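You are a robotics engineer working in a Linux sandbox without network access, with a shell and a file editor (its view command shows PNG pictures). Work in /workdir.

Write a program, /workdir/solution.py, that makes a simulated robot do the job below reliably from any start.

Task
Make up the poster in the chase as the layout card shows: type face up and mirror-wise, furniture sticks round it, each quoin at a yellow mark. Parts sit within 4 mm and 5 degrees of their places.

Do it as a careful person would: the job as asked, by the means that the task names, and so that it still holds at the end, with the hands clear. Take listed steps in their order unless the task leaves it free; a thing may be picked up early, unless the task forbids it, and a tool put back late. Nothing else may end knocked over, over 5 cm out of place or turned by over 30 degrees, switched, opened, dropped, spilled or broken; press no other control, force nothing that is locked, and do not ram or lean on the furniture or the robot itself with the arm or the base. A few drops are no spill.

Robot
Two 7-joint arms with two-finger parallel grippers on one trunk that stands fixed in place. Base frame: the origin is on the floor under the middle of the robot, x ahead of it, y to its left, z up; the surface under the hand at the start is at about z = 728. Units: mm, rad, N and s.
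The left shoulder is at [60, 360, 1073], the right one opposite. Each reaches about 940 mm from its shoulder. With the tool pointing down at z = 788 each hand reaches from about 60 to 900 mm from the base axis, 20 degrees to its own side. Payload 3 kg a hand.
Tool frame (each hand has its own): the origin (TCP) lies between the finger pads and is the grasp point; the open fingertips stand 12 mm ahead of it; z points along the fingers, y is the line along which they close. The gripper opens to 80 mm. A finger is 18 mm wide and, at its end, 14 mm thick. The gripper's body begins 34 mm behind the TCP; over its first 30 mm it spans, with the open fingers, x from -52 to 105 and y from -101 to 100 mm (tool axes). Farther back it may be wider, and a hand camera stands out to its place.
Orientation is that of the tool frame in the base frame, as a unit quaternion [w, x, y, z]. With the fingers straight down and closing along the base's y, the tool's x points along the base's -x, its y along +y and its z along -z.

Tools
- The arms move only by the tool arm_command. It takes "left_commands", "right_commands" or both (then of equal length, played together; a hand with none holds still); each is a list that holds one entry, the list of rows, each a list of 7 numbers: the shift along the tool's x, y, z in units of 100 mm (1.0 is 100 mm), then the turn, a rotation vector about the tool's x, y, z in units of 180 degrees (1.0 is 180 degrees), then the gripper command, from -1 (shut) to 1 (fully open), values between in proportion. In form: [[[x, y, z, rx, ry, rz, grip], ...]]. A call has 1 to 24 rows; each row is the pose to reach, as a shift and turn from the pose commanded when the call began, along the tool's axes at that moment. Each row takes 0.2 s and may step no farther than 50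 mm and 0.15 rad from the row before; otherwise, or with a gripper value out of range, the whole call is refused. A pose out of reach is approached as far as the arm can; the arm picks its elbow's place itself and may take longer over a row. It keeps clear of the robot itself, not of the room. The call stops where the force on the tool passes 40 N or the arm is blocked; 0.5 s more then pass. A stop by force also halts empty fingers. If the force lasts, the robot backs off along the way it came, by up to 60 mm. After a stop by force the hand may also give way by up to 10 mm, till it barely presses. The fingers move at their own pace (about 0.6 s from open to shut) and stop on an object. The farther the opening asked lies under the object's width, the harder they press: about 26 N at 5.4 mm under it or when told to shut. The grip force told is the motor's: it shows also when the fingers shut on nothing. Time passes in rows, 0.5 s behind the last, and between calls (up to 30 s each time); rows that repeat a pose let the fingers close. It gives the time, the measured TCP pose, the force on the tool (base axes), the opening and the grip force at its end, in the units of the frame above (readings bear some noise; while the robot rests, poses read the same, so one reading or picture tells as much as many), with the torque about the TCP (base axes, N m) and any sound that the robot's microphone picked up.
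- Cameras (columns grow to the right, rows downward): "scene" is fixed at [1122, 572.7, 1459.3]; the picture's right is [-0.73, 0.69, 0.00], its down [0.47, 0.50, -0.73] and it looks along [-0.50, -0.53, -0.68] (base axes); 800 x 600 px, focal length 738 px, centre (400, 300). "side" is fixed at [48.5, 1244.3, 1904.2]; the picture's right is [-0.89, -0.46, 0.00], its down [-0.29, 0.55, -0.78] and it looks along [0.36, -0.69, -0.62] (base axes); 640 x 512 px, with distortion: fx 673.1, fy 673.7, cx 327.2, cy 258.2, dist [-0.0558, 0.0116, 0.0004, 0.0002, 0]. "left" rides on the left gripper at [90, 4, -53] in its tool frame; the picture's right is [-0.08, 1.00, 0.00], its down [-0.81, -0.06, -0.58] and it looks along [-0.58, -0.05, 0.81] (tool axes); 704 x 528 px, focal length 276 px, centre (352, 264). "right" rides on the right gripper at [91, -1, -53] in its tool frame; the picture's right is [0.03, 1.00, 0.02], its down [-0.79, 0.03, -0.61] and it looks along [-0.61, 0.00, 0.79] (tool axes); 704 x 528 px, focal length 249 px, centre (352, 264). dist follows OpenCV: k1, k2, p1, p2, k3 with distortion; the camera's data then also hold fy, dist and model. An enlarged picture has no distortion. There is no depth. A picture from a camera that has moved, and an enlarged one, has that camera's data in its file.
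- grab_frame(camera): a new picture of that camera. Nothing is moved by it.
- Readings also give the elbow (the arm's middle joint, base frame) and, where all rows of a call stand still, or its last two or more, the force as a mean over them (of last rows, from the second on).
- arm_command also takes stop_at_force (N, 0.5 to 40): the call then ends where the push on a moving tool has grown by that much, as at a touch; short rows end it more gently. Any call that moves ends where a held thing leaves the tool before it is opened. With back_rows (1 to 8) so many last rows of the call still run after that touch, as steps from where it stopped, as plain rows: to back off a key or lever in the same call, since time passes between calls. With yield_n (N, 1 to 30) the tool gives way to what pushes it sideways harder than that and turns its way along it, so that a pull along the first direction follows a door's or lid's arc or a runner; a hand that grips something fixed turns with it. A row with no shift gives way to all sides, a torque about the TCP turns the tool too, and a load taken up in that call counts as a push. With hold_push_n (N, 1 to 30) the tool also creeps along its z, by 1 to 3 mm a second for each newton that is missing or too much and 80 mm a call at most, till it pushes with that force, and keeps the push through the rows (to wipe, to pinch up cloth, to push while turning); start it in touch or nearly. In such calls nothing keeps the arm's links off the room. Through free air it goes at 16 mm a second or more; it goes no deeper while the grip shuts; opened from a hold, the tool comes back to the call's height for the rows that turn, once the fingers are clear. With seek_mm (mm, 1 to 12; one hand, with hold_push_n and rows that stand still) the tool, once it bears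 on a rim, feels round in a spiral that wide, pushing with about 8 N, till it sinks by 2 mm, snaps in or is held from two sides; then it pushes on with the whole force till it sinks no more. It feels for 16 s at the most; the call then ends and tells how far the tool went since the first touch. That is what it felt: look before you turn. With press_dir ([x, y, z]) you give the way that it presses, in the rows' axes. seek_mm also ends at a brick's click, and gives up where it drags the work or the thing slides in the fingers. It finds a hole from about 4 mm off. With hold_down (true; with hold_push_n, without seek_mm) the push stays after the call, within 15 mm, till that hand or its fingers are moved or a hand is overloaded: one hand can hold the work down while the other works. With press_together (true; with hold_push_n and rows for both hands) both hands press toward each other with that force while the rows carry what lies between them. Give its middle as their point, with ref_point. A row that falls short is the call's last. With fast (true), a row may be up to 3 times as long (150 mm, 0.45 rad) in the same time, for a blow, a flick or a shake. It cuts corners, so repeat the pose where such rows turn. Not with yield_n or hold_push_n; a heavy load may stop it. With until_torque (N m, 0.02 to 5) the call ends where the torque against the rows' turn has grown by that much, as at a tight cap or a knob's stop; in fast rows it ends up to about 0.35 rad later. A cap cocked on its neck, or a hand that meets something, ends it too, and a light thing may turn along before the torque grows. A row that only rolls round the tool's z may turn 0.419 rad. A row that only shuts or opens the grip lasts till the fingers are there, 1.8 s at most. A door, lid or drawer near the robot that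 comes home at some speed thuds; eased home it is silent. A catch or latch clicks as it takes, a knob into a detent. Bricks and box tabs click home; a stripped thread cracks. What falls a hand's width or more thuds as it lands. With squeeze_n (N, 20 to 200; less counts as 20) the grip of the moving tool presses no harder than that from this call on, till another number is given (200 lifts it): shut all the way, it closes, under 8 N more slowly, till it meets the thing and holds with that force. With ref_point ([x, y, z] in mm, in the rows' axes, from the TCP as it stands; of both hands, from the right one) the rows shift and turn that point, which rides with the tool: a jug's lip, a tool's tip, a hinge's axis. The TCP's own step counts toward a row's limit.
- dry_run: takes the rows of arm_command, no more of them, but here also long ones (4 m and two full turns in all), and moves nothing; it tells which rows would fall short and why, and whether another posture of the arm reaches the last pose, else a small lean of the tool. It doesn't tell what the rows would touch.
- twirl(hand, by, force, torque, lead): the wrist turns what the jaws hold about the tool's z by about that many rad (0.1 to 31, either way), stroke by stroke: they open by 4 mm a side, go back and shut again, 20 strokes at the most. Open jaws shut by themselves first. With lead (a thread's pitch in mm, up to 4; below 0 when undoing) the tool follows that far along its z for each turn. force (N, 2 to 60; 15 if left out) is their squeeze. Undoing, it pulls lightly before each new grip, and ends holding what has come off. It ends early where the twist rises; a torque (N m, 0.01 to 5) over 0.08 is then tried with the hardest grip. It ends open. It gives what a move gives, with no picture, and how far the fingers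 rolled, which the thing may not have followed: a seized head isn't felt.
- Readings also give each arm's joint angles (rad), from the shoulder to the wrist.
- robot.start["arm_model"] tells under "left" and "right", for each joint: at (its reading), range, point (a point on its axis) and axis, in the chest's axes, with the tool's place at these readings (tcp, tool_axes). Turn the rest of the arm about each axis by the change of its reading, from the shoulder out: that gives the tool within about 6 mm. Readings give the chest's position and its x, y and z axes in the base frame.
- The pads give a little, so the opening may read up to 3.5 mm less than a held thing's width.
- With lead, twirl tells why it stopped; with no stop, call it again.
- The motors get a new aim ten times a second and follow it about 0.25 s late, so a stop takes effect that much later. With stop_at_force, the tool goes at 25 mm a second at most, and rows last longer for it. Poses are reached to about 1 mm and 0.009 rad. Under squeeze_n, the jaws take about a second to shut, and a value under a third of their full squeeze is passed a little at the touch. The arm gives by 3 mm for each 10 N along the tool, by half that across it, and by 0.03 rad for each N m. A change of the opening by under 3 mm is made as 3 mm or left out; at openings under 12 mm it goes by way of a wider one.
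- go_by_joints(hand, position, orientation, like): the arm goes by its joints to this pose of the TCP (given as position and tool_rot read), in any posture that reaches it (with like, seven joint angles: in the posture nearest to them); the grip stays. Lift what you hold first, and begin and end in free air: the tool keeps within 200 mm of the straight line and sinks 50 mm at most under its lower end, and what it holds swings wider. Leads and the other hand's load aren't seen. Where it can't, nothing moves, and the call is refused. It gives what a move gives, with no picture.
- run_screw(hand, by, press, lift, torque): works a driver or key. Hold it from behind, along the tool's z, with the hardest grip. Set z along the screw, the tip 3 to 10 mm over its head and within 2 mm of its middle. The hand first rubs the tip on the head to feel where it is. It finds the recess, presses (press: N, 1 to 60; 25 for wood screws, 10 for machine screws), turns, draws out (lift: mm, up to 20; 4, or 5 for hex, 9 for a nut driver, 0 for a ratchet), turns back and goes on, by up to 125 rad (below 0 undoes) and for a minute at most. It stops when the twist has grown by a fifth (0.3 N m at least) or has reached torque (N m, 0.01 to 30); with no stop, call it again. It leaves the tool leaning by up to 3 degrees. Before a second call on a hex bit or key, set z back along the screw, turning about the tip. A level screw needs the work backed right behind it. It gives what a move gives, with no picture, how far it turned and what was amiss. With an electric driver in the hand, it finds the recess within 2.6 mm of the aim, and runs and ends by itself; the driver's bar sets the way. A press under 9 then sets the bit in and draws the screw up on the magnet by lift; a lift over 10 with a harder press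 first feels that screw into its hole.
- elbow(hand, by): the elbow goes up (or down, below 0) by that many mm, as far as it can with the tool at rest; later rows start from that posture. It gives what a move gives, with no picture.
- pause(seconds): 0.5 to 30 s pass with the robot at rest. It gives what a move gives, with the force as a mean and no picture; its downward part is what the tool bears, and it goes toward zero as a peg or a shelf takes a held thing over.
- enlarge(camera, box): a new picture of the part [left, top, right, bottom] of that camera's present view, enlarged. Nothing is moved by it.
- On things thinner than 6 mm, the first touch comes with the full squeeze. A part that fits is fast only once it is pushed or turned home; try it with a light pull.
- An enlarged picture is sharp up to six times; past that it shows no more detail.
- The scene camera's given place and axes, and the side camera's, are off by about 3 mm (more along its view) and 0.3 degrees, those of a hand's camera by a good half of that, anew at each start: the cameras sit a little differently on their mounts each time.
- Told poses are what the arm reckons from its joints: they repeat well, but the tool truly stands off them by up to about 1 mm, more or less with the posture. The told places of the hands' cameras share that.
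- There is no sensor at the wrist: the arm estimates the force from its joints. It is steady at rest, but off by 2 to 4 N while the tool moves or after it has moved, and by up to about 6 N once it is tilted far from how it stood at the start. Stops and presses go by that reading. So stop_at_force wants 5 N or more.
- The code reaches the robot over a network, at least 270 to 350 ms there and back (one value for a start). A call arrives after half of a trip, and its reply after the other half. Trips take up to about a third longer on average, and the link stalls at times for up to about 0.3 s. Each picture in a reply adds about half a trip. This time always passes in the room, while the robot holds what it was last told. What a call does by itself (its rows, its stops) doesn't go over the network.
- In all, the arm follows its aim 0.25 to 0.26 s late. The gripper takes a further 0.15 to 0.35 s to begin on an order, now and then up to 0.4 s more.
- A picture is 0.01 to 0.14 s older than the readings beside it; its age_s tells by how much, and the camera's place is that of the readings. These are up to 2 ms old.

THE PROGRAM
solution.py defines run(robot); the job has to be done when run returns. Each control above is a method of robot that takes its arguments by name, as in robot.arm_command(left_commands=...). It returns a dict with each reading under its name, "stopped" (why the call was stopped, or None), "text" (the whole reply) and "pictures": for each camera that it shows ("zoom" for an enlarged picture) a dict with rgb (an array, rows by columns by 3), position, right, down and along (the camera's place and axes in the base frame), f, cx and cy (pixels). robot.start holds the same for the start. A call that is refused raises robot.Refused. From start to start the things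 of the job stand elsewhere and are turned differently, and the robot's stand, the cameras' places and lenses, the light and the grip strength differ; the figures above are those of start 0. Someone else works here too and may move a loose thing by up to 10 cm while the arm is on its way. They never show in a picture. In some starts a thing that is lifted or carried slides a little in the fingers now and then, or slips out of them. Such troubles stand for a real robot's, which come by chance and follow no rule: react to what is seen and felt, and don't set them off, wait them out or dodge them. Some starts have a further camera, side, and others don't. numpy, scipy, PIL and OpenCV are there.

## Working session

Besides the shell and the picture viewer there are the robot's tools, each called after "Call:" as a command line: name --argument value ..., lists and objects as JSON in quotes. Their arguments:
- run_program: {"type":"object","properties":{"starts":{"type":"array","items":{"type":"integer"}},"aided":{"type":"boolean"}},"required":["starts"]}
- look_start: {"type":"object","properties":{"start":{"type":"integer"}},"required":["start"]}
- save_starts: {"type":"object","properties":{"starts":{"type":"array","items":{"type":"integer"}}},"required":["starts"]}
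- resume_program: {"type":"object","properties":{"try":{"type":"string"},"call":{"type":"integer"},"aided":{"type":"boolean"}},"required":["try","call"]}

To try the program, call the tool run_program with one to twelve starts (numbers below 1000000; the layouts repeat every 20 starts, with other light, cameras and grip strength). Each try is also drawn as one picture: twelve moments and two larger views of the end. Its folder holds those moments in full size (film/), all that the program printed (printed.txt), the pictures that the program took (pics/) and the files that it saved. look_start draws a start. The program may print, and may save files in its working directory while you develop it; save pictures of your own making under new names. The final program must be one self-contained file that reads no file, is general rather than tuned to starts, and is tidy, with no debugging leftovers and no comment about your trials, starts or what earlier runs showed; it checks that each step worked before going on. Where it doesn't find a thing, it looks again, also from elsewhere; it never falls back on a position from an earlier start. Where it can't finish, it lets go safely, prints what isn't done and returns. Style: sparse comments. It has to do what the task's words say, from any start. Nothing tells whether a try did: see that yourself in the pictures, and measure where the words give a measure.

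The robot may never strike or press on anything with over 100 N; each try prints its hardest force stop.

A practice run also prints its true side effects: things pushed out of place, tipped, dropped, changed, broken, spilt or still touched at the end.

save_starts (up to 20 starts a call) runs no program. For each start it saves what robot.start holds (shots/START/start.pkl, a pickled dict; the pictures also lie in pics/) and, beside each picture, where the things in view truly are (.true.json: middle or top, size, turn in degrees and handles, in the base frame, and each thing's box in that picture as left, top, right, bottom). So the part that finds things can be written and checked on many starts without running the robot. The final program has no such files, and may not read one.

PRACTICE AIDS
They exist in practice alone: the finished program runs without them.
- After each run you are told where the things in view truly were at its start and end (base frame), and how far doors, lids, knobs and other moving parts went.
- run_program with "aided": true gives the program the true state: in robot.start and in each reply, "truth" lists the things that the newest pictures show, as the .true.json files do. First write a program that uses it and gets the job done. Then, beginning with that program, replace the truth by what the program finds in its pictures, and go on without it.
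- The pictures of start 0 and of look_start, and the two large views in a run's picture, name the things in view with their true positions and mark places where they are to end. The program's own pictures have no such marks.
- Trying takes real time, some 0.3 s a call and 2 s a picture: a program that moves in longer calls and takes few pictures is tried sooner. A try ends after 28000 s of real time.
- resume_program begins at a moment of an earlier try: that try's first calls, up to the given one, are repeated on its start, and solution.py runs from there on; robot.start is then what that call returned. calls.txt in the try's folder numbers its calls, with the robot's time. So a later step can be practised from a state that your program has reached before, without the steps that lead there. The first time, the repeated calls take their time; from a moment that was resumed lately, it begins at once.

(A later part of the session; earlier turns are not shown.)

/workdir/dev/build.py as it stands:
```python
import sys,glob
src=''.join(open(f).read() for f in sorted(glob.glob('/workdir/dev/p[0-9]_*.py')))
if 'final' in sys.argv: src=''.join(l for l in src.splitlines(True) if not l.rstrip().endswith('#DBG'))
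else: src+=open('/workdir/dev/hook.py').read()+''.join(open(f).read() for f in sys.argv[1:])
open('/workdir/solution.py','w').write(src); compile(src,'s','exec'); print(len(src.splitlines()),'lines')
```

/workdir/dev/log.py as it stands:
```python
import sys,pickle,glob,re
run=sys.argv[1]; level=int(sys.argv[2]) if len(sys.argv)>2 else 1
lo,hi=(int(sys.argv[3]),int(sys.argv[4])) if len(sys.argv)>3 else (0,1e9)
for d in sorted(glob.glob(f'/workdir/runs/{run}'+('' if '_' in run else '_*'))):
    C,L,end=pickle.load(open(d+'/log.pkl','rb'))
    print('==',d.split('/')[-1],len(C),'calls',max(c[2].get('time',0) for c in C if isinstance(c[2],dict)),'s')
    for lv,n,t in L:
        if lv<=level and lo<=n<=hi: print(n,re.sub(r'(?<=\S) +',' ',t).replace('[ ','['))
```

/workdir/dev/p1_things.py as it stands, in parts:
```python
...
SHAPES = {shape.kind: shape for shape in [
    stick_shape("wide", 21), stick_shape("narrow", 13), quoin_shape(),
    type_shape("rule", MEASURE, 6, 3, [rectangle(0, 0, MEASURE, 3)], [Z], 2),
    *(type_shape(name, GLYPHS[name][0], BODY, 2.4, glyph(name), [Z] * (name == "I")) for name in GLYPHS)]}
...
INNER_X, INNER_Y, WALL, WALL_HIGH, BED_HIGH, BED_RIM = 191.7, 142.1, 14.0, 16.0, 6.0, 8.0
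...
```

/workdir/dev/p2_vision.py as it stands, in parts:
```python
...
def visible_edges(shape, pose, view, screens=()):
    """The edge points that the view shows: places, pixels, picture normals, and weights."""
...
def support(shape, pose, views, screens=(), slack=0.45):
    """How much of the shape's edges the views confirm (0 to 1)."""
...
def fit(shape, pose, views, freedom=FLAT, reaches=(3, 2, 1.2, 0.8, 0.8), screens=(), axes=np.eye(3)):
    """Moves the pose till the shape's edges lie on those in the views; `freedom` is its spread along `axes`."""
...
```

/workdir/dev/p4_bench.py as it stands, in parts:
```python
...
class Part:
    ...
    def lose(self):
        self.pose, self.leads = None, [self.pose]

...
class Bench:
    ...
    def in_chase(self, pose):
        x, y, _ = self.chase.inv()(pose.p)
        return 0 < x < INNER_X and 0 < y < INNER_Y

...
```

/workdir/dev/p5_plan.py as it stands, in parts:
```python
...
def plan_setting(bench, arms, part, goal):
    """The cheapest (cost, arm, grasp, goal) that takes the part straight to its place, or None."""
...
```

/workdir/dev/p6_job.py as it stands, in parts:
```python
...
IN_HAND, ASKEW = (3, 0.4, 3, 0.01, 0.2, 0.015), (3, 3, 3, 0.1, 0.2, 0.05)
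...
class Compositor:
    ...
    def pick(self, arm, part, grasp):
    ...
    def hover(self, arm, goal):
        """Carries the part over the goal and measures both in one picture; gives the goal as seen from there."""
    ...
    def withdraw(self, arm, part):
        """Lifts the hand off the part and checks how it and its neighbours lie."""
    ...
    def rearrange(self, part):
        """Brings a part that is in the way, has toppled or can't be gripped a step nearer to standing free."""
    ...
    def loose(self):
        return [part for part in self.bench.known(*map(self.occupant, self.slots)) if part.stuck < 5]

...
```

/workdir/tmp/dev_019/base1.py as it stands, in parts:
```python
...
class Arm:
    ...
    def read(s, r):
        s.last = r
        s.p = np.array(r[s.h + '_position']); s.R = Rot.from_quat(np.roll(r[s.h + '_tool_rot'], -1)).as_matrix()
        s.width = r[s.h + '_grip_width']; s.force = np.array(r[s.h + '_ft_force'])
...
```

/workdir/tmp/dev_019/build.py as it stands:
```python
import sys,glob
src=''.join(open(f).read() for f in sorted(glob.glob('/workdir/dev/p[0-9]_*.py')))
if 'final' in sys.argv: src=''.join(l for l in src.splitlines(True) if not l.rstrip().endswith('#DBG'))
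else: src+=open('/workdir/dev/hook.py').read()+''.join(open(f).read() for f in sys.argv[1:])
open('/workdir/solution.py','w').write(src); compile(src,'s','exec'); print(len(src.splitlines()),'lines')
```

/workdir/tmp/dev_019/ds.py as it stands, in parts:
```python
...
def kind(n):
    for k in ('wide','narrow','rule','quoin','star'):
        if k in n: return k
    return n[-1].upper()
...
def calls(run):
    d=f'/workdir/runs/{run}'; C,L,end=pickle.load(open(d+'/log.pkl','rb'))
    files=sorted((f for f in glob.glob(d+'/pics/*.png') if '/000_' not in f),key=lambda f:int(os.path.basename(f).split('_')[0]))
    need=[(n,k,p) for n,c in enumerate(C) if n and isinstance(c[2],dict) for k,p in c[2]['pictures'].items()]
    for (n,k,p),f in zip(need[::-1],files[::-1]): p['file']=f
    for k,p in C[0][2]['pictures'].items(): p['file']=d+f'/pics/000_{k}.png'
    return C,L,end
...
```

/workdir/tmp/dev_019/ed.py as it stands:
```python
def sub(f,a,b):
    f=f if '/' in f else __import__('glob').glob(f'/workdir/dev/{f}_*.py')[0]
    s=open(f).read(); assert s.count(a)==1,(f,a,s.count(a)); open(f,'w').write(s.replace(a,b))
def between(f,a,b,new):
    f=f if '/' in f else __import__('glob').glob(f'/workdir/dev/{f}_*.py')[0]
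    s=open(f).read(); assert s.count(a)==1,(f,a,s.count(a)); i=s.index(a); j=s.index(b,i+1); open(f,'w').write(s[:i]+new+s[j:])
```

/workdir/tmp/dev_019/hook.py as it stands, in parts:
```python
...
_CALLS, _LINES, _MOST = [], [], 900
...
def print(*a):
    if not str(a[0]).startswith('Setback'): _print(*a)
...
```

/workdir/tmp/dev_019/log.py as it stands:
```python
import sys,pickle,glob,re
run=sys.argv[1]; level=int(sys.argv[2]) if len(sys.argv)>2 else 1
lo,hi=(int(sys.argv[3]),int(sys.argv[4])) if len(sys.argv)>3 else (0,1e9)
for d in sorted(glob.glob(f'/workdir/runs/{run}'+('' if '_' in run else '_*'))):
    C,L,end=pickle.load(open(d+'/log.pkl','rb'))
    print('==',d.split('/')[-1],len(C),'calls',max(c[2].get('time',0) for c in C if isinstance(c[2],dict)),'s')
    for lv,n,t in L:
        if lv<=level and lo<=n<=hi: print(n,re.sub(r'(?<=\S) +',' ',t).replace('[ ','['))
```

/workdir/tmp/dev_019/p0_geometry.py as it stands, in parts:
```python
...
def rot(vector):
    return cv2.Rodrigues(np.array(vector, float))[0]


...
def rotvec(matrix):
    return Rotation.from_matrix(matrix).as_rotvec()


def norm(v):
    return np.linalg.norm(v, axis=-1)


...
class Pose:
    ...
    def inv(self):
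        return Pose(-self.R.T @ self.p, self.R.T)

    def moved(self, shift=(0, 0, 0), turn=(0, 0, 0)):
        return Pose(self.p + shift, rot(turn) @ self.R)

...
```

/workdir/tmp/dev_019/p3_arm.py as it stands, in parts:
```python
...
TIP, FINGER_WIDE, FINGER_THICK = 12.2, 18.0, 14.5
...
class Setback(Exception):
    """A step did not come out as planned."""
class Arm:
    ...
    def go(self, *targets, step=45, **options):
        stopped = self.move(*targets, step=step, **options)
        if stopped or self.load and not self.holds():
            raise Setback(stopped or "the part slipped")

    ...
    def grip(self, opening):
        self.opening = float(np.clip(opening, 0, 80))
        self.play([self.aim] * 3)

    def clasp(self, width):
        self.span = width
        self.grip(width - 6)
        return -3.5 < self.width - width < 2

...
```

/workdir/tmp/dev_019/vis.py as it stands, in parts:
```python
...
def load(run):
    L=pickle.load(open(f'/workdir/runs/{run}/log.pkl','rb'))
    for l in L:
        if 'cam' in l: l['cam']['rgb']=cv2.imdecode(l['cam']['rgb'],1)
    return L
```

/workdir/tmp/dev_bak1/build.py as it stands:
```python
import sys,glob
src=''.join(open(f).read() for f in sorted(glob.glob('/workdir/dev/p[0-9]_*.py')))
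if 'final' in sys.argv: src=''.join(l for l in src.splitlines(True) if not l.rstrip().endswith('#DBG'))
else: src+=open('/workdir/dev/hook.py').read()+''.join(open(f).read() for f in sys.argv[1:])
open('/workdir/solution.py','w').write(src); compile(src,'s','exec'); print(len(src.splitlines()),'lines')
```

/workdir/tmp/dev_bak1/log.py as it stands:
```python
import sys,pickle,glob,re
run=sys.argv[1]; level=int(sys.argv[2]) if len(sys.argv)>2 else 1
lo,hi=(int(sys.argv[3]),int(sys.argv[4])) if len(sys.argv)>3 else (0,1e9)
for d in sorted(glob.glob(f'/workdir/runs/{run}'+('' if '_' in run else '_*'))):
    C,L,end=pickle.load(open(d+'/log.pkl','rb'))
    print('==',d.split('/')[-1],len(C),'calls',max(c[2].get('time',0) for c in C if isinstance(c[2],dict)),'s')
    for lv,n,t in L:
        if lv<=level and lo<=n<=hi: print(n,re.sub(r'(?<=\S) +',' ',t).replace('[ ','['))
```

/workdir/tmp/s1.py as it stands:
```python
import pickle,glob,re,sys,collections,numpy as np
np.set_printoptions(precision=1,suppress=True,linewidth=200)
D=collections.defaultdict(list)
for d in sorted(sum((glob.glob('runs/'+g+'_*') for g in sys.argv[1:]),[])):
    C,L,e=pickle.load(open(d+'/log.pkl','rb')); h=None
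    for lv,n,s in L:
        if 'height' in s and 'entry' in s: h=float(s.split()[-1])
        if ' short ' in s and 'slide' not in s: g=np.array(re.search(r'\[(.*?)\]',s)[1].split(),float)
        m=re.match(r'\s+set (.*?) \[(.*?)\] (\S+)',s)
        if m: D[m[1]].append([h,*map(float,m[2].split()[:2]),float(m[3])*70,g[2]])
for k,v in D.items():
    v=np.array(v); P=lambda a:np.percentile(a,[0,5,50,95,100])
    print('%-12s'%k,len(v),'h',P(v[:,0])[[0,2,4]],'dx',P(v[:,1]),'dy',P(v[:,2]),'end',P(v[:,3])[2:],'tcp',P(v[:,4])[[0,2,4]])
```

```bash
cd /workdir && python3 tmp/s1.py '01[2-9]' '02?'; cat > tmp/s3.py <<'E'
import pickle,glob,re,sys,collections,numpy as np
np.set_printoptions(precision=1,suppress=True,linewidth=200)
name=sys.argv[1]; out=[]
for d in sorted(sum((glob.glob('runs/'+g+'_*') for g in sys.argv[2:]),[])):
    C,L,e=pickle.load(open(d+'/log.pkl','rb')); h=None
    for lv,n,s in L:
        m=re.match(r'\s+set (.*?) \[(.*?)\] (\S+)',s)
        if m and m[1]==name: out.append(float(m[2].split()[1]))
print(np.sort(out))
E
python3 tmp/s3.py 'foot stick' '01[2-9]' '02?'; python3 tmp/s3.py 'right stick' '01[2-9]' '02?';python3 tmp/s3.py 'rule' '01[2-9]' '02?'; python3 -c "import mujoco" ; for d in runs/021_*; do echo $d $(python3 dev/log.py ${d#runs/} 1 | grep -E "CHORE (nudge|rearr|lay|hunt)" | sed 's/.*CHORE //' | tr -d "[]'" | tr '\n' ';' | cut -c1-250); done
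```

```text
[-4.9 -4.6 -2.9 -2.1 -1.3 -1.2 -1.1 -1.  -0.9 -0.9 -0.9 -0.9 -0.9 -0.9 -0.9 -0.8 -0.8 -0.8 -0.8 -0.8 -0.8 -0.8 -0.8 -0.8 -0.7 -0.7 -0.7 -0.7 -0.7 -0.7 -0.6 -0.6 -0.6 -0.6 -0.6 -0.6 -0.6 -0.5 -0.5
 -0.5 -0.5 -0.5 -0.5 -0.4 -0.3]
[-1.6 -1.6 -1.5 -1.5 -1.5 -1.5 -1.5 -1.5 -1.5 -1.5 -1.5 -1.5 -1.4 -1.4 -1.4 -1.4 -1.4 -1.1 -1.1 -0.9 -0.8 -0.8 -0.8 -0.8 -0.7 -0.7 -0.7 -0.7 -0.6 -0.6 -0.5 -0.4 -0.3 -0.3 -0.2 -0.2 -0.1 -0.  -0.
  0.   0.1  0.1  0.2  0.4  0.5  1.1]
[-5.5 -5.2 -5.1 -4.7 -1.2 -1.  -0.9 -0.9 -0.8 -0.7 -0.7 -0.6 -0.6 -0.6 -0.5 -0.5 -0.5 -0.5 -0.5 -0.4 -0.4 -0.4 -0.4 -0.4 -0.3 -0.3 -0.3 -0.3 -0.3 -0.3 -0.3 -0.3 -0.3 -0.3 -0.2 -0.2 -0.2 -0.2 -0.2
 -0.2 -0.2 -0.2 -0.2 -0.1 -0.1 -0.1 -0.1  0.1]
runs/021_start62 hunt quoin 1;
runs/021_start63 hunt narrow 1;hunt narrow 1;hunt P 1;hunt P 2;
runs/021_start64
runs/021_start65
runs/021_start67 hunt wide 1;hunt I 1;hunt quoin 1;lay_aside right 1;nudge foot stick, narrow 1;hunt quoin 1;hunt quoin 1;lay_aside left 1;hunt quoin 1;nudge right stick, narrow 1;nudge right stick, narrow 2;hunt quoin 1;nudge foot stick, narrow 2;hunt quoin 1;hunt q
runs/021_start68 hunt rule 1;hunt rule 1;lay_aside left 1;hunt narrow 1;nudge foot stick, narrow 1;nudge right stick, narrow 1;nudge right stick, narrow 2;
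runs/021_start71 hunt narrow 1;hunt narrow 1;
runs/021_start73 hunt R 1;
runs/021_start74 hunt P 1;hunt E 1;lay_aside left 1;hunt narrow 1;lay_aside right 1;hunt quoin 1;
runs/021_start76 hunt wide 1;
runs/021_start77 hunt rule 1;hunt rule 1;lay_aside right 1;
runs/021_start78 hunt R 1;hunt R 1;hunt narrow 1;hunt narrow 1;hunt narrow 1;hunt narrow 1;hunt narrow 1;hunt narrow 1;hunt narrow 1;nudge sort star, star 1;nudge sort star, star 2;nudge sort E, E 1;nudge sort A, A 1;nudge sort E, E 2;nudge sort L, L 1;nudge sort L,Traceback (most recent call last):
  File "/workdir/tmp/s1.py", line 10, in <module>
    if m: D[m[1]].append([h,*map(float,m[2].split()[:2]),float(m[3])*70,g[2]])
                                                                        ^
NameError: name 'g' is not defined
```

```bash
cd /workdir && python3 -c "import mujoco; print(mujoco.__version__)"; sed -i 's/; h=None$/; h=0; g=np.zeros(3)/' tmp/s1.py; python3 tmp/s1.py '01[2-9]' '02?'
```

```text
3.10.0
left stick   52 h [ 4.8  9.9 10.9] dx [0.  0.  0.4 3.4 5.7] dy [-2.2 -1.9 -0.2  0.7  1.3] end [0.2 0.9 2. ] tcp [-11.2  11.2  15.7]
head stick   50 h [ 5.1 10.  12.5] dx [-0.   0.2  1.   4.3  7.8] dy [-3.3 -2.4 -0.3  0.1  0.1] end [0.2 0.6 0.8] tcp [-11.2  11.2  15.7]
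sort T       50 h [0.3 1.8 4.2] dx [-0.3 -0.2  0.2  1.   1.2] dy [-1.1 -0.8 -0.4 -0.   0.3] end [0.1 0.5 1. ] tcp [ 0.  16.4 16.4]
sort N       53 h [0.3 1.3 9.4] dx [-0.2 -0.   0.6  5.3  6. ] dy [-3.3 -2.8 -0.2 -0.   0. ] end [0.1 0.5 0.8] tcp [ 0.  16.4 17.6]
sort I       50 h [ 0.3  1.7 10.3] dx [-0.3 -0.1  0.6  4.7  5.9] dy [-2.2 -1.7 -0.3 -0.   0.5] end [0.1 1.2 5.3] tcp [ 0.  16.4 17.6]
sort R       51 h [ 0.3  1.8 11.5] dx [0.1 0.3 0.8 1.7 2.6] dy [-0.9 -0.7 -0.3  0.1  0.4] end [0.3 1.1 1.5] tcp [ 0.  16.4 16.4]
sort P       52 h [ 0.3  1.9 10.3] dx [0.6 0.7 1.  2.5 4.4] dy [-7.2 -6.3 -0.3 -0.1  0.1] end [0.2 0.8 2.4] tcp [ 0.  16.4 16.4]
rule         48 h [ 6.   9.  15.2] dx [0.2 0.5 0.8 4.8 7.6] dy [-5.5 -5.  -0.4 -0.1  0.1] end [0.1 0.5 0.6] tcp [ 0.  16.4 16.4]
sort star    47 h [1.1 2.3 3.5] dx [-0.1 -0.   0.4  0.9  1.7] dy [-1.9 -1.7 -1.2 -0.6 -0.4] end [0.4 1.  1.1] tcp [ 0.  16.4 16.4]
sort E       49 h [4.8 8.7 9.7] dx [0.1 0.1 0.6 1.5 1.8] dy [-1.8 -1.4 -0.8 -0.4 -0.3] end [0.2 1.1 2.8] tcp [ 0.  16.4 16.4]
sort L       49 h [ 5.4  9.  16.6] dx [0.1 0.1 0.7 3.2 4.4] dy [-4.5 -3.  -1.1 -0.5 -0.2] end [0.4 1.2 1.5] tcp [ 0.  16.4 16.4]
sort A       49 h [ 5.8  8.7 10. ] dx [0.4 0.5 0.9 1.5 1.8] dy [-2.  -1.4 -1.  -0.5 -0.4] end [0.3 1.2 1.5] tcp [ 0.  16.4 16.4]
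sort S       48 h [ 5.   8.8 10.8] dx [0.7 0.8 1.4 4.  4.8] dy [-3.1 -2.  -0.9 -0.4 -0.1] end [0.3 1.3 2.2] tcp [ 0.  16.4 17.6]
foot stick   45 h [12.5 17.3 18.2] dx [-0.2  0.1  0.9  4.8  6.4] dy [-4.9 -2.8 -0.8 -0.5 -0.3] end [0.2 0.4 0.9] tcp [-11.2  11.2  11.2]
right stick  46 h [ 8.9 10.8 17.6] dx [0.9 1.1 1.4 4.1 6.6] dy [-1.6 -1.5 -0.8  0.4  1.1] end [0.2 0.5 0.6] tcp [-11.2  11.2  11.2]
foot quoin   44 h [ 8.5 11.  17.2] dx [-1.7 -1.3 -0.3  6.3  8.1] dy [-1.5 -1.4 -0.7  0.1  0.4] end [0.3 1.2 1.3] tcp [ 0.  11.3 11.3]
right quoin  42 h [ 7.4 11.1 18. ] dx [-0.3  0.2  1.1  1.6  1.6] dy [-8.5 -0.8  0.   0.6  1.2] end [0.3 1.  1.5] tcp [ 0.  11.3 15.8]
```

```bash
cd /workdir && cat dev/hook.py; cat tmp/f_drop.py; cat dev/ed.py; sed -n 1,30p dev/ds.py; python3 - <<'E'
exec(open('dev/ds.py').read())
C,L,end=calls('021_start78')
print([t for t in C[358][2]['truth'] if kind(t['name'])=='narrow'])
for n in (353,357,358,359):
    ch=Pose(*end['chase'])
    print(n,[(kind(t['name']),ch.inv()(t['centre']).round(1)[1]) for t in C[n][2]['truth'] if kind(t['name']) in('star','E','L','A','S')])
print(C[358][1]); print(C[359][1])
E
```

```text
# ======== development hook
import pickle as _pickle, traceback as _tb
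np.set_printoptions(precision=2, suppress=True, linewidth=200)
_CALLS, _LINES, _MOST = [], [], 900
_print = print
def print(*a):
    if not str(a[0]).startswith('Setback'): _print(*a)
def LOG(*a, level=1):
    _LINES.append((level, len(_CALLS) - 1, ' '.join(str(x) for x in a)))
def _strip(r):
    r = dict(r); r['pictures'] = {k: {a: b for a, b in p.items() if a != 'rgb'} for k, p in r.get('pictures', {}).items()}
    return r
class _Rec:
    def __init__(s, robot):
        s._r, s.start, s.Refused = robot, robot.start, robot.Refused
        _CALLS.append(('start', {}, _strip(robot.start)))
    def __getattr__(s, name):
        def call(**kw):
            if len(_CALLS) > _MOST: raise KeyboardInterrupt('too many calls')
            try: r = getattr(s._r, name)(**kw)
            except s.Refused as e:
                _CALLS.append((name, kw, str(e))); LOG('REFUSED', e); raise
            _CALLS.append((name, kw, _strip(r))); r = dict(r); r.pop('truth', None)
            return r
        return call
_run = run
_JOB = []
_init = Compositor.__init__
def _keep(self, robot):
    _init(self, robot); _JOB.append(self)
Compositor.__init__ = _keep
def run(robot):
    rec = _Rec(robot)
    try: _run(rec)
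    except (Exception, KeyboardInterrupt): LOG('CRASH', _tb.format_exc()); print('CRASH')
    finally:
        b = _JOB[0].bench
        if 'truth' in robot.start and len(_CALLS) < _MOST: rec.grab_frame(camera='scene')
        end = dict(chase=b.chase and (b.chase.p, b.chase.R), parts=[(p.shape.kind, p.pose and (p.pose.p, p.pose.R)) for p in b.parts])
        _pickle.dump((_CALLS, _LINES, end), open('log.pkl', 'wb'))
# drops parts on purpose over the chase or on the way
_hover=Compositor.hover
_ST={}
def _hv(self,arm,goal):
    rng=_ST.setdefault('rng',np.random.default_rng(int(abs(self.bench.card.p[1]))+SEED))
    if self.bench.in_chase(goal) and rng.random()<PROB and _ST.setdefault('n',0)<MOSTN:
        _ST['n']+=1
        tool=(goal@arm.hold.inv()).moved([*rng.normal(0,1,2)*rng.choice([0,12,40]),0],Z*rng.normal(0,1)*rng.choice([0,.3]))
        self.travel(arm,tool.moved((self.cruising_height(arm,[tool])-tool.p[2])*Z))
        LOG('INJECT drop',arm.load.shape.kind,(tool(arm.hold.p)-goal.p)@self.bench.chase.R)
        o=arm.opening; arm.grip(arm.span+8); arm.move(arm.aim.moved(30*Z)); arm.grip(o); raise Setback('the part slipped')
    return _hover(self,arm,goal)
Compositor.hover=_hv
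SEED,PROB,MOSTN=0,.4,9
_MOST=1100
def sub(f,a,b):
    f=f if '/' in f else __import__('glob').glob(f'/workdir/dev/{f}_*.py')[0]
    s=open(f).read(); assert s.count(a)==1,(f,a,s.count(a)); open(f,'w').write(s.replace(a,b))
def between(f,a,b,new):
    f=f if '/' in f else __import__('glob').glob(f'/workdir/dev/{f}_*.py')[0]
    s=open(f).read(); assert s.count(a)==1,(f,a,s.count(a)); i=s.index(a); j=s.index(b,i+1); open(f,'w').write(s[:i]+new+s[j:])
import sys,os; sys.path.insert(0,'/workdir/dev'); sys.path.insert(0,'/workdir/tmp')
from vis import sheet, load
import glob, pickle, time
def LOG(*a,level=1): print(*a)
for f in sorted(glob.glob('/workdir/dev/p[0-9]_*.py')): exec(compile(open(f).read(),f,'exec'))
np.set_printoptions(precision=2,suppress=True,linewidth=200)
from truth import truth
def kind(n):
    for k in ('wide','narrow','rule','quoin','star'):
        if k in n: return k
    return n[-1].upper()
def mkview(l,fix=None):
    c=l['cam']; tool=Pose(l['p'],l['R']); cam=Pose(c['position'],np.array([c['right'],c['down'],c['along']]).T)
    if fix is not None:
        cam=cam.moved(tool.R@fix[:3]+fix[6:9],tool.R@fix[3:6]); tool=tool.moved(fix[6:9])
    v=View(c['rgb'],cam,c['f'],[c['cx']-.5,c['cy']-.5],[b.grown(1).at(tool) for b in finger_boxes(l['width'])+PALM]); v.tool=tool
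    return v
def tpose(t,z0=None):
    s=SHAPES[kind(t['name'])]
    return Pose([*t['centre'][:2],t['centre'][2] if z0 is None else z0+s.size[2]/2],rot_z(np.radians(t['yaw'])))
def draw(v,items,scale=1,screens=(),gamma=.7):
    im=cv2.resize((255*(v.rgb/255.)**gamma).astype(np.uint8),None,fx=scale,fy=scale,interpolation=cv2.INTER_CUBIC)
    for s,p in items:
        pts,ways,off,clear,pitch,sh=match_edges(s,p,v,1.0,screens)
        ok=clear*np.clip(2-np.abs(off)/np.hypot(.45,.6*pitch),0,1)
        for q,o in zip(v.project(pts),ok): cv2.circle(im,tuple(int(x) for x in ((q+.5)*scale-.5)*16),20,(0,255,255) if o>.5 else (255,0,0),-1,cv2.LINE_AA,4)
    return im
RUNS=[0,1,2,3,4,5,6,7,9,10,11,12]
def calls(run):
    d=f'/workdir/runs/{run}'; C,L,end=pickle.load(open(d+'/log.pkl','rb'))
[{'name': 'narrow furniture stick', 'centre': [662.0, -66.0, 735.0], 'size': [139.0, 13.0, 16.0], 'yaw': -87.0, 'tilt': 0, 'foot_top_z': [727.0, 743.0]}, {'name': 'narrow furniture stick', 'centre': [547.0, 131.0, 758.0], 'size': [139.0, 13.0, 16.0], 'yaw': -85.0, 'tilt': 0, 'foot_top_z': [750.0, 766.0]}]
353 [('star', np.float64(51.4)), ('E', np.float64(52.1)), ('L', np.float64(51.7)), ('A', np.float64(52.0)), ('S', np.float64(51.2))]
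357 [('star', np.float64(51.4)), ('E', np.float64(52.1)), ('L', np.float64(51.7)), ('A', np.float64(52.0)), ('S', np.float64(51.2))]
358 [('star', np.float64(52.4)), ('E', np.float64(52.1)), ('L', np.float64(51.7)), ('A', np.float64(52.0)), ('S', np.float64(52.2))]
359 [('star', np.float64(51.4)), ('E', np.float64(52.1)), ('L', np.float64(51.7)), ('A', np.float64(52.0)), ('S', np.float64(52.2))]
{'right_commands': [[[0.00017656093531897454, -0.011050216576018101, -0.0001893887795563387, 2.974216839286148e-05, 0.00010251488685906131, -2.375437325325542e-05, -0.825], [0.0003531218706380912, -0.022100433152036202, -0.0003787775591138143, 5.947668696718431e-05, 0.00020503199345585878, -4.750874517091629e-05, -0.825], [0.00052968280595735, -0.0331506497280543, -0.000568166338670153, 8.920355554519746e-05, 0.0003075513192011665, -7.126311441738499e-05, -0.825], [0.0007062437412761824, -0.04420086630407354, -0.0007575551182276286, 0.00011892277404408483, 0.0004100728638095754, -9.501747965700365e-05, -0.825], [0.0007062437412761824, -0.04420086630407354, -0.0007575551182276286, 0.00011892277404408483, 0.0004100728638095754, -9.501747965700365e-05, -0.825], [0.000695350096850973, -0.03570088521790467, -0.0007492459793365925, 0.00011892277404408483, 0.0004100728638095754, -9.501747965700365e-05, -0.825], [0.0006844564524257635, -0.02720090413173466, -0.0007409368404466931, 0.00011892277404408486, 0.0004100728638095754, -9.501747965693311e-05, -0.825]]]}
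{'right_commands': [[[0.0, 0.0, 0.0, 0.0, 0.0, 0.0, -0.575], [0.0, 0.0, 0.0, 0.0, 0.0, 0.0, -0.575], [0.0, 0.0, 0.0, 0.0, 0.0, 0.0, -0.575]]]}
```

```bash
cd /workdir && python3 - <<'E'
exec(open('dev/ed.py').read())
between('p6',"        slips += [(roll * X","        # A pose that shows","""        # Only a thick part can hang askew between the pads, and then it does so clearly.
        slips += [(roll * X, sink * Z) for roll in (0.1, -0.1, 0.2, -0.2, 0.3, -0.3) for sink in (0, 3) if arm.span > 10]
        for turn, slide in slips:
            guess = arm.pose @ Pose(slide + 8 * Z, rot(turn)) @ Pose(-8 * Z) @ arm.hold
            pose = fit(shape, guess, [view], ASKEW if turn[0] else IN_HAND, (3, 3, 2, 1.2, 0.8, 0.8), axes=arm.pose.R)
            turned = rotvec(pose.R @ held.R.T) @ arm.pose.R
            doubt = 0.004 * norm(pose.p - held.p) + 0.15 * norm(turned) + 0.06 * bool(turn[0])
            if not turn[0] or abs(turned[0]) > 0.08:
                rated.append((support(shape, pose, [view]) - doubt, visible_edges(shape, pose, view)[3].sum(), pose))
""")
E
cat > tmp/f_exp.py <<'E'
_fill=Compositor.fill
_RES=[]
_ST={}
_MOST=4000
def _true(kind,near):
    T=[t for t in _CALLS[-1][2].get('truth') or [] if kind in t['name']]
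    return min(T,key=lambda t:norm(np.array(t['centre'])-near))
def _exp(self,slot):
    if slot.name!='rule': return _fill(self,slot)
    b=self.bench; self.tries.clear()
    rng=_ST.setdefault('rng',np.random.default_rng(int(abs(b.card.p[1]))))
    K=KINDS[len(_RES)*len(KINDS)//NEXP]; sh=SHAPES[K]; w,H=sh.size[1:]
    part=[p for p in self.loose() if p.shape is sh][0]
    loc=Pose([113,INNER_Y-63-w/2,H/2])
    _,arm,grasp,goal=plan_setting(b,self.arms,part,b.chase@loc.moved([-22,0,0]))
    self.pick(arm,part,grasp)
    goal=self.hover(arm,goal.moved(b.chase.R@[22,0,0]))
    x,y=b.chase.R.T[:2]
    R=(goal@grasp.tool).R
    while KINDS[len(_RES)*len(KINDS)//NEXP]==K:
        tilt,back,h=variant(K,rng)
        entry=goal.moved(-3*y+h*Z,tilt*x)
        tool=entry@arm.hold.inv()
        arm.go(arm.aim.moved(max(tool.p[2]+6-arm.aim.p[2],0)*Z),tool.moved(6*Z),tool.moved(3*Z),tool,step=12)
        tool=tool.moved(2.7*y); pressed=tool.moved(1.7*y)
        arm.go(pressed,pressed,tool.moved(-back*y),step=1.2)
        t0=_true(K,goal.p)
        part.pose,arm.load=goal,None
        arm.grip(arm.span+4)
        t=_true(K,goal.p); c=np.array(t['centre'])
        _RES.append((K,tilt,back,h,t0['tilt'],(t0['centre']-goal.p)@y,(c-goal.p)@y,t['tilt'],len(_CALLS)))
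        _pickle.dump(_RES,open('res.pkl','wb'))
        if len(_RES)>=NEXP: raise KeyboardInterrupt
        if t['tilt']>5:
            self.withdraw(arm,part); raise Setback('toppled')
        c=goal.p+(c-goal.p)@x*x+(c-goal.p)@y*y
        end=Pose(c+61*x+(H/2-11+TIP)*Z,R)
        arm.opening=w+10
        arm.go(arm.aim.moved(4*Z),end.moved((arm.aim.p[2]+4-end.p[2])*Z),end,step=14)
        arm.clasp(w)
        c2=goal.p-30*y
        end=end.moved(c2-c)
        arm.go(end,step=12); arm.grip(w+10)
        mid=Pose(c2+(H/2-9+TIP)*Z,R)
        arm.go(end.moved(16*Z),mid.moved(14*Z),mid,step=20)
        if not arm.clasp(w):
            arm.grip(w+10); part.lose(); raise Setback('x')
        arm.load,arm.hold,part.pose=part,mid.inv()@Pose(c2,goal.R),None
    arm.go(arm.aim.moved(30*Z),step=8)
Compositor.fill=_exp
KINDS,NEXP=['narrow','narrow','rule'],75
def variant(K,rng):
    if K=='rule': return rng.choice([-.02,0,.02,.04]),rng.choice([0,0,1]),rng.uniform(9,11)
    return rng.choice([-.03,-.01,0,.01,.03]),rng.choice([-1.2,-.6,0,1,2]),rng.uniform(16.5,18)
E
python3 dev/build.py tmp/f_exp.py
```

```text
1805 lines
```

Call:
run_program --starts '[78,64,65]' --aided true

```text
start 78: the program ran to its end; ended at 3507 s after 1742 calls; force stops 0; side effects: none; picture: runs/022_start78/film.png
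truly, at the start (base frame, mm): wide furniture stick middle [781.0, -110.0, 735.0], turned -78.0 degrees; wide furniture stick middle [626.0, -118.0, 735.0], turned 99.0 degrees; poster letter t middle [553.0, 288.0, 739.0], turned -93.0 degrees; poster letter n middle [442.0, 34.0, 739.0], turned 112.0 degrees; poster letter i middle [447.0, -109.0, 739.0], turned 158.0 degrees; poster letter r middle [537.0, 449.0, 739.0], turned -3.0 degrees; poster letter p middle [753.0, 342.0, 739.0], turned -19.0 degrees; star ornament middle [666.0, 354.0, 739.0], turned 62.0 degrees; poster letter e middle [586.0, 361.0, 739.0], turned -74.0 degrees; poster letter l middle [703.0, 419.0, 739.0], turned -53.0 degrees; poster letter a middle [403.0, 334.0, 739.0], turned 29.0 degrees; poster letter s middle [539.0, 520.0, 739.0], turned -73.0 degrees; thick brass rule middle [570.0, -122.0, 739.0], turned 115.0 degrees; narrow furniture stick middle [662.0, -66.0, 735.0], turned -87.0 degrees; narrow furniture stick middle [525.0, -128.0, 735.0], turned -75.0 degrees; poster quoin middle [464.0, 432.0, 736.0], turned -89.0 degrees
truly, at the end (base frame, mm): wide furniture stick middle [587.0, 215.0, 741.0], turned 5.0 degrees; wide furniture stick middle [654.0, 141.0, 741.0], turned 95.0 degrees; poster letter t middle [618.0, 193.0, 745.0], turned -85.0 degrees; poster letter n middle [620.0, 162.0, 745.0], turned -85.0 degrees; poster letter i middle [623.0, 138.0, 745.0], turned 95.0 degrees; poster letter r middle [625.0, 114.0, 745.0], turned -85.0 degrees; poster letter p middle [628.0, 84.0, 745.0], turned -85.0 degrees; star ornament middle [666.0, 354.0, 739.0], turned 62.0 degrees; poster letter e middle [586.0, 361.0, 739.0], turned -74.0 degrees; poster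 letter l middle [703.0, 419.0, 739.0], turned -53.0 degrees; poster letter a middle [403.0, 334.0, 739.0], turned 29.0 degrees; poster letter s middle [539.0, 520.0, 739.0], turned -73.0 degrees; thick brass rule middle [570.0, -122.0, 739.0], turned 115.0 degrees; narrow furniture stick middle [596.0, 114.0, 741.0], turned -84.0 degrees; narrow furniture stick middle [525.0, -128.0, 735.0], turned -75.0 degrees; poster quoin middle [464.0, 432.0, 736.0], turned -89.0 degrees
Not done: rule, sort star, sort E, sort L, sort A, sort S, foot stick, right stick, foot quoin, right quoin

start 64: the program ran to its end; ended at 2496 s after 1203 calls; force stops 1, the hardest at 53 N; side effects: none; picture: runs/022_start64/film.png
truly, at the start (base frame, mm): wide furniture stick middle [756.0, -233.0, 730.0], turned -92.0 degrees; wide furniture stick middle [556.0, -285.0, 730.0], turned 105.0 degrees; poster letter t middle [796.0, 24.0, 734.0], turned -163.0 degrees; poster letter n middle [566.0, 307.0, 734.0], turned 95.0 degrees; poster letter i middle [579.0, 200.0, 734.0], turned -125.0 degrees; poster letter r middle [671.0, 239.0, 734.0], turned 126.0 degrees; poster letter p middle [502.0, 424.0, 734.0], turned -71.0 degrees; star ornament middle [462.0, 281.0, 734.0], turned -99.0 degrees; poster letter e middle [484.0, 202.0, 734.0], turned -147.0 degrees; poster letter l middle [467.0, -276.0, 734.0], turned 78.0 degrees; poster letter a middle [774.0, 272.0, 734.0], turned 150.0 degrees; poster letter s middle [500.0, -193.0, 734.0], turned 177.0 degrees; thick brass rule middle [697.0, -360.0, 734.0], turned 19.0 degrees; narrow furniture stick middle [606.0, -244.0, 730.0], turned -97.0 degrees; narrow furniture stick middle [686.0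, -193.0, 730.0], turned -100.0 degrees; poster quoin middle [671.0, 415.0, 731.0], turned -90.0 degrees
truly, at the end (base frame, mm): wide furniture stick middle [639.0, 49.0, 736.0], turned -69.0 degrees; wide furniture stick middle [555.0, 103.0, 736.0], turned 21.0 degrees; poster letter t middle [590.0, 89.0, 740.0], turned -69.0 degrees; poster letter n middle [601.0, 60.0, 740.0], turned -69.0 degrees; poster letter i middle [610.0, 38.0, 740.0], turned -69.0 degrees; poster letter r middle [618.0, 16.0, 740.0], turned -69.0 degrees; poster letter p middle [629.0, -13.0, 740.0], turned -69.0 degrees; star ornament middle [462.0, 281.0, 734.0], turned -99.0 degrees; poster letter e middle [484.0, 202.0, 734.0], turned -147.0 degrees; poster letter l middle [467.0, -276.0, 734.0], turned 78.0 degrees; poster letter a middle [774.0, 272.0, 734.0], turned 150.0 degrees; poster letter s middle [500.0, -193.0, 734.0], turned 177.0 degrees; thick brass rule middle [697.0, -360.0, 734.0], turned 19.0 degrees; narrow furniture stick middle [558.0, 8.0, 736.0], turned -69.0 degrees; narrow furniture stick middle [541.0, 12.0, 735.0], turned 111.0 degrees; poster quoin middle [671.0, 415.0, 731.0], turned -90.0 degrees
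BUG
BUG
BUG
BUG
BUG
BUG
BUG
BUG
BUG
BUG
BUG
BUG
BUG
BUG
BUG
BUG
BUG
BUG
BUG
BUG
BUG
BUG
BUG
BUG
BUG
BUG
BUG
BUG
BUG
BUG
BUG
BUG
BUG
BUG
BUG
BUG
BUG
BUG
BUG
BUG
BUG
BUG
BUG
Not done: rule, sort star, sort E, sort L, sort A, sort S, foot stick, right stick, foot quoin, right quoin

start 65: the program ran to its end; ended at 2496 s after 1137 calls; force stops 1, the hardest at 40 N; side effects: fm r is still touched; picture: runs/022_start65/film.png
truly, at the start (base frame, mm): wide furniture stick middle [612.0, -258.0, 741.0], turned 110.0 degrees; wide furniture stick middle [563.0, -309.0, 741.0], turned 91.0 degrees; poster letter t middle [640.0, 208.0, 745.0], turned 76.0 degrees; poster letter n middle [783.0, 262.0, 745.0], turned -41.0 degrees; poster letter i middle [521.0, 266.0, 745.0], turned 86.0 degrees; poster letter r middle [602.0, 288.0, 745.0], turned 32.0 degrees; poster letter p middle [750.0, 178.0, 745.0], turned -2.0 degrees; star ornament middle [442.0, -241.0, 745.0], turned 20.0 degrees; poster letter e middle [519.0, 422.0, 745.0], turned -126.0 degrees; poster letter l middle [438.0, 326.0, 745.0], turned 114.0 degrees; poster letter a middle [452.0, -164.0, 745.0], turned 66.0 degrees; poster letter s middle [436.0, 234.0, 745.0], turned -92.0 degrees; thick brass rule middle [770.0, 1.0, 745.0], turned -62.0 degrees; narrow furniture stick middle [755.0, -164.0, 741.0], turned 90.0 degrees; narrow furniture stick middle [691.0, -256.0, 741.0], turned 82.0 degrees; poster quoin middle [488.0, 358.0, 742.0], turned 159.0 degrees
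truly, at the end (base frame, mm): wide furniture stick middle [658.0, -5.0, 747.0], turned 104.0 degrees; wide furniture stick middle [581.0, 58.0, 747.0], turned 14.0 degrees; poster letter t middle [614.0, 41.0, 751.0], turned -76.0 degrees; poster letter n middle [622.0, 10.0, 751.0], turned -76.0 degrees; poster letter i middle [628.0, -13.0, 751.0], turned 104.0 degrees; poster letter r middle [634.0, -38.0, 751.0], turned -76.0 degrees; poster letter p middle [641.0, -68.0, 751.0], turned -76.0 degrees; star ornament middle [442.0, -241.0, 745.0], turned 20.0 degrees; poster letter e middle [519.0, 422.0, 745.0], turned -126.0 degrees; poster letter l middle [438.0, 326.0, 745.0], turned 114.0 degrees; poster letter a middle [452.0, -164.0, 745.0], turned 66.0 degrees; poster letter s middle [436.0, 234.0, 745.0], turned -92.0 degrees; thick brass rule middle [609.0, -40.0, 751.0], turned -76.0 degrees; narrow furniture stick middle [440.0, -41.0, 741.0], turned 90.0 degrees; narrow furniture stick middle [691.0, -256.0, 741.0], turned 82.0 degrees; poster quoin middle [488.0, 358.0, 742.0], turned 159.0 degrees
CRASH
```

```bash
cd /workdir; cat > tmp/s4.py <<'E'
import pickle,glob,sys,collections,numpy as np
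np.set_printoptions(precision=1,suppress=True,linewidth=200)
R=[(*r,d[-10:-8]) for d in sorted(glob.glob('runs/'+sys.argv[1]+'_*/res.pkl')) for r in pickle.load(open(d,'rb'))]
print(len(R))
for K in sorted({r[0] for r in R}):
  for i,nm in ((1,'tilt'),(2,'back')):
    for v in sorted({r[i] for r in R if r[0]==K}):
        S=[r for r in R if r[0]==K and r[i]==v]
        print(K,nm,v,len(S),'toppled',sum(r[7]>5 for r in S),'land',np.percentile([r[6] for r in S if r[7]<=5] or [0],[0,25,50,75,100]))
for r in R:
    if r[7]>5 or r[6]-r[5]<-2.5: print(r[0],['%.2f'%x for x in r[1:8]],r[8:])
E
python3 tmp/s4.py 022; python3 dev/log.py 022_start64 1 | grep -v "^ *File\|^  " | grep -B12 -A3 -m1 BUG | cut -c1-160;  python3 dev/log.py 022_start64 1 | grep -i "force\|push" | head
```

```text
171
narrow tilt -0.03 22 toppled 3 land [-3.3 -2.  -1.4 -1.2 -0.4]
narrow tilt -0.01 23 toppled 4 land [-2.2 -1.8 -1.  -0.7 -0.2]
narrow tilt 0.0 47 toppled 6 land [-2.8 -1.8 -1.4 -0.8 -0.2]
narrow tilt 0.01 24 toppled 1 land [-2.4 -1.6 -0.9 -0.7 -0.1]
narrow tilt 0.03 30 toppled 2 land [-2.6 -1.5 -0.9 -0.4 -0.2]
narrow back -1.2 34 toppled 4 land [-1.9 -1.3 -0.9 -0.6 -0.2]
narrow back -0.6 18 toppled 4 land [-2.6 -1.8 -1.3 -0.9 -0.4]
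narrow back 0.0 31 toppled 3 land [-2.2 -1.3 -0.7 -0.4 -0.1]
narrow back 1.0 26 toppled 1 land [-2.5 -1.5 -1.2 -0.7 -0.2]
narrow back 2.0 37 toppled 4 land [-3.3 -2.3 -1.9 -1.7 -0.8]
rule tilt -0.02 4 toppled 0 land [-3.3 -1.8 -0.8 -0.1 -0.1]
rule tilt 0.0 9 toppled 0 land [-3.3 -1.1 -0.4  0.1  0.8]
rule tilt 0.02 6 toppled 0 land [-2.3 -1.8 -0.3  0.   0.8]
rule tilt 0.04 6 toppled 0 land [-2.3 -1.8 -1.  -0.3  0.1]
rule back 0 16 toppled 0 land [-3.3 -2.3 -0.1 -0.1  0.8]
rule back 1 9 toppled 0 land [-1.4 -1.1 -0.9 -0.4  0.1]
narrow ['0.00', '-1.20', '17.54', '1.00', '-0.97', '-13.96', '90.00'] (412, '64')
narrow ['-0.03', '-0.60', '17.18', '2.00', '0.17', '-13.75', '90.00'] (513, '64')
narrow ['0.00', '2.00', '16.89', '0.00', '-2.17', '-16.10', '90.00'] (745, '64')
narrow ['-0.01', '-0.60', '17.81', '1.00', '0.07', '-14.49', '90.00'] (542, '65')
narrow ['-0.03', '2.00', '16.88', '1.00', '-2.19', '-15.78', '90.00'] (675, '65')
narrow ['0.00', '-1.20', '16.78', '179.00', '-0.55', '-0.57', '180.00'] (745, '65')
narrow ['-0.01', '1.00', '17.81', '180.00', '-1.15', '-1.16', '180.00'] (798, '65')
narrow ['-0.01', '2.00', '17.71', '179.00', '-1.33', '-2.32', '180.00'] (868, '65')
narrow ['-0.03', '-1.20', '17.90', '3.00', '-0.10', '-15.23', '90.00'] (635, '78')
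narrow ['0.01', '-0.60', '17.75', '1.00', '-0.60', '-16.72', '90.00'] (1070, '78')
narrow ['0.03', '0.00', '17.67', '1.00', '-0.73', '-14.77', '90.00'] (1326, '78')
narrow ['-0.01', '2.00', '16.53', '179.00', '-1.26', '-2.26', '180.00'] (1463, '78')
narrow ['0.00', '0.00', '17.06', '180.00', '-0.22', '-0.22', '180.00'] (1517, '78')
narrow ['0.00', '0.00', '16.71', '179.00', '-0.47', '-0.47', '180.00'] (1575, '78')
narrow ['0.03', '-0.60', '17.99', '178.00', '-0.26', '-1.27', '180.00'] (1642, '78')
narrow ['0.00', '-1.20', '17.33', '179.00', '-0.41', '-1.41', '180.00'] (1696, '78')
919 SETBACK no way to take hold of the narrow
919 CHORE hunt ['narrow'] 1
925    found 1 ('0.81', array([540.79, 12. , 12.99]), array([0., -1., -0.]))
925    refresh I [0.68 0.69] 0.42 [0.13 0.09 -0.02]
925 CHORE inspect [] 5
931 CHORE rearrange ['narrow'] 5
931 SETBACK no way to take hold of the narrow
931 CHORE hunt ['narrow'] 1
937    found 1 ('0.81', array([540.82, 12.03, 12.96]), array([0., -1., -0.]))
937    refresh I [0.68 0.68] 0.44 [0.1 0.14 -0.06]
937 CHORE inspect [] 6
943    refresh I [0.72 0.72] 0.45 [-0.07 -0.09 0.38]
943 BUG Traceback (most recent call last):
IndexError: list index out of range

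943 SETBACK list index out of range
31    play right the force on the tool changed by as much as [0.96 0.12 11.53] [0. 0. 0.]
42    play left the force on the tool changed by as much as [0.98 -0.28 13.64] [-0. 0. -0.]
531    play left the force on the tool changed by as much as [-0.01 0.01 8.87] [-0. -0. 0.]
544    play left the force on the tool changed by as much as [0.74 -0.36 9. ] [0. 0. 0.]
763    play left the force on the tool changed by as much as [0.14 -0.51 9.45] [-0. 0. -0.]
776    play left the force on the tool changed by as much as [0.37 -0.37 9.23] [-0. 0.01 0. ]
864    play right the force on the tool passed its limit at 53 [-1.91 -6.08 6.38] [-0.01 0.02 -0. ]
864 SETBACK stopped in row 7 (right hand): the force on the tool passed its limit at 53 N (the reading
```

```bash
cd /workdir && python3 - <<'E'
exec(open('dev/ed.py').read())
f='/workdir/tmp/f_exp.py'
sub(f,"if t['tilt']>5:","if 5<t['tilt']<175:")
sub(f,"part=[p for p in self.loose() if p.shape is sh][0]","part=[p for p in self.loose() if p.shape is sh][0]\n    if b.in_chase(part.pose): return self.rearrange(part)")
between(f,"KINDS,NEXP=","    return rng.choice([-.03","""KINDS,NEXP=['narrow']*3+['rule'],140
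def variant(K,rng):
    if K=='rule': return rng.choice([-.02,0,.02]),0,rng.uniform(9,11)
    return 0,0,rng.choice([10.7,12.7])+rng.uniform(-.5,.5)
""")
sub('/workdir/tmp/s4.py',"print(len(R))","R=[(*r[:7],min(r[7],180-r[7]),*r[8:]) for r in R]; R=[(r[0],r[1],r[3]>11.7,*r[3:]) for r in R]; print(len(R))")
E
python3 dev/build.py tmp/f_exp.py
```

```text
1807 lines
```

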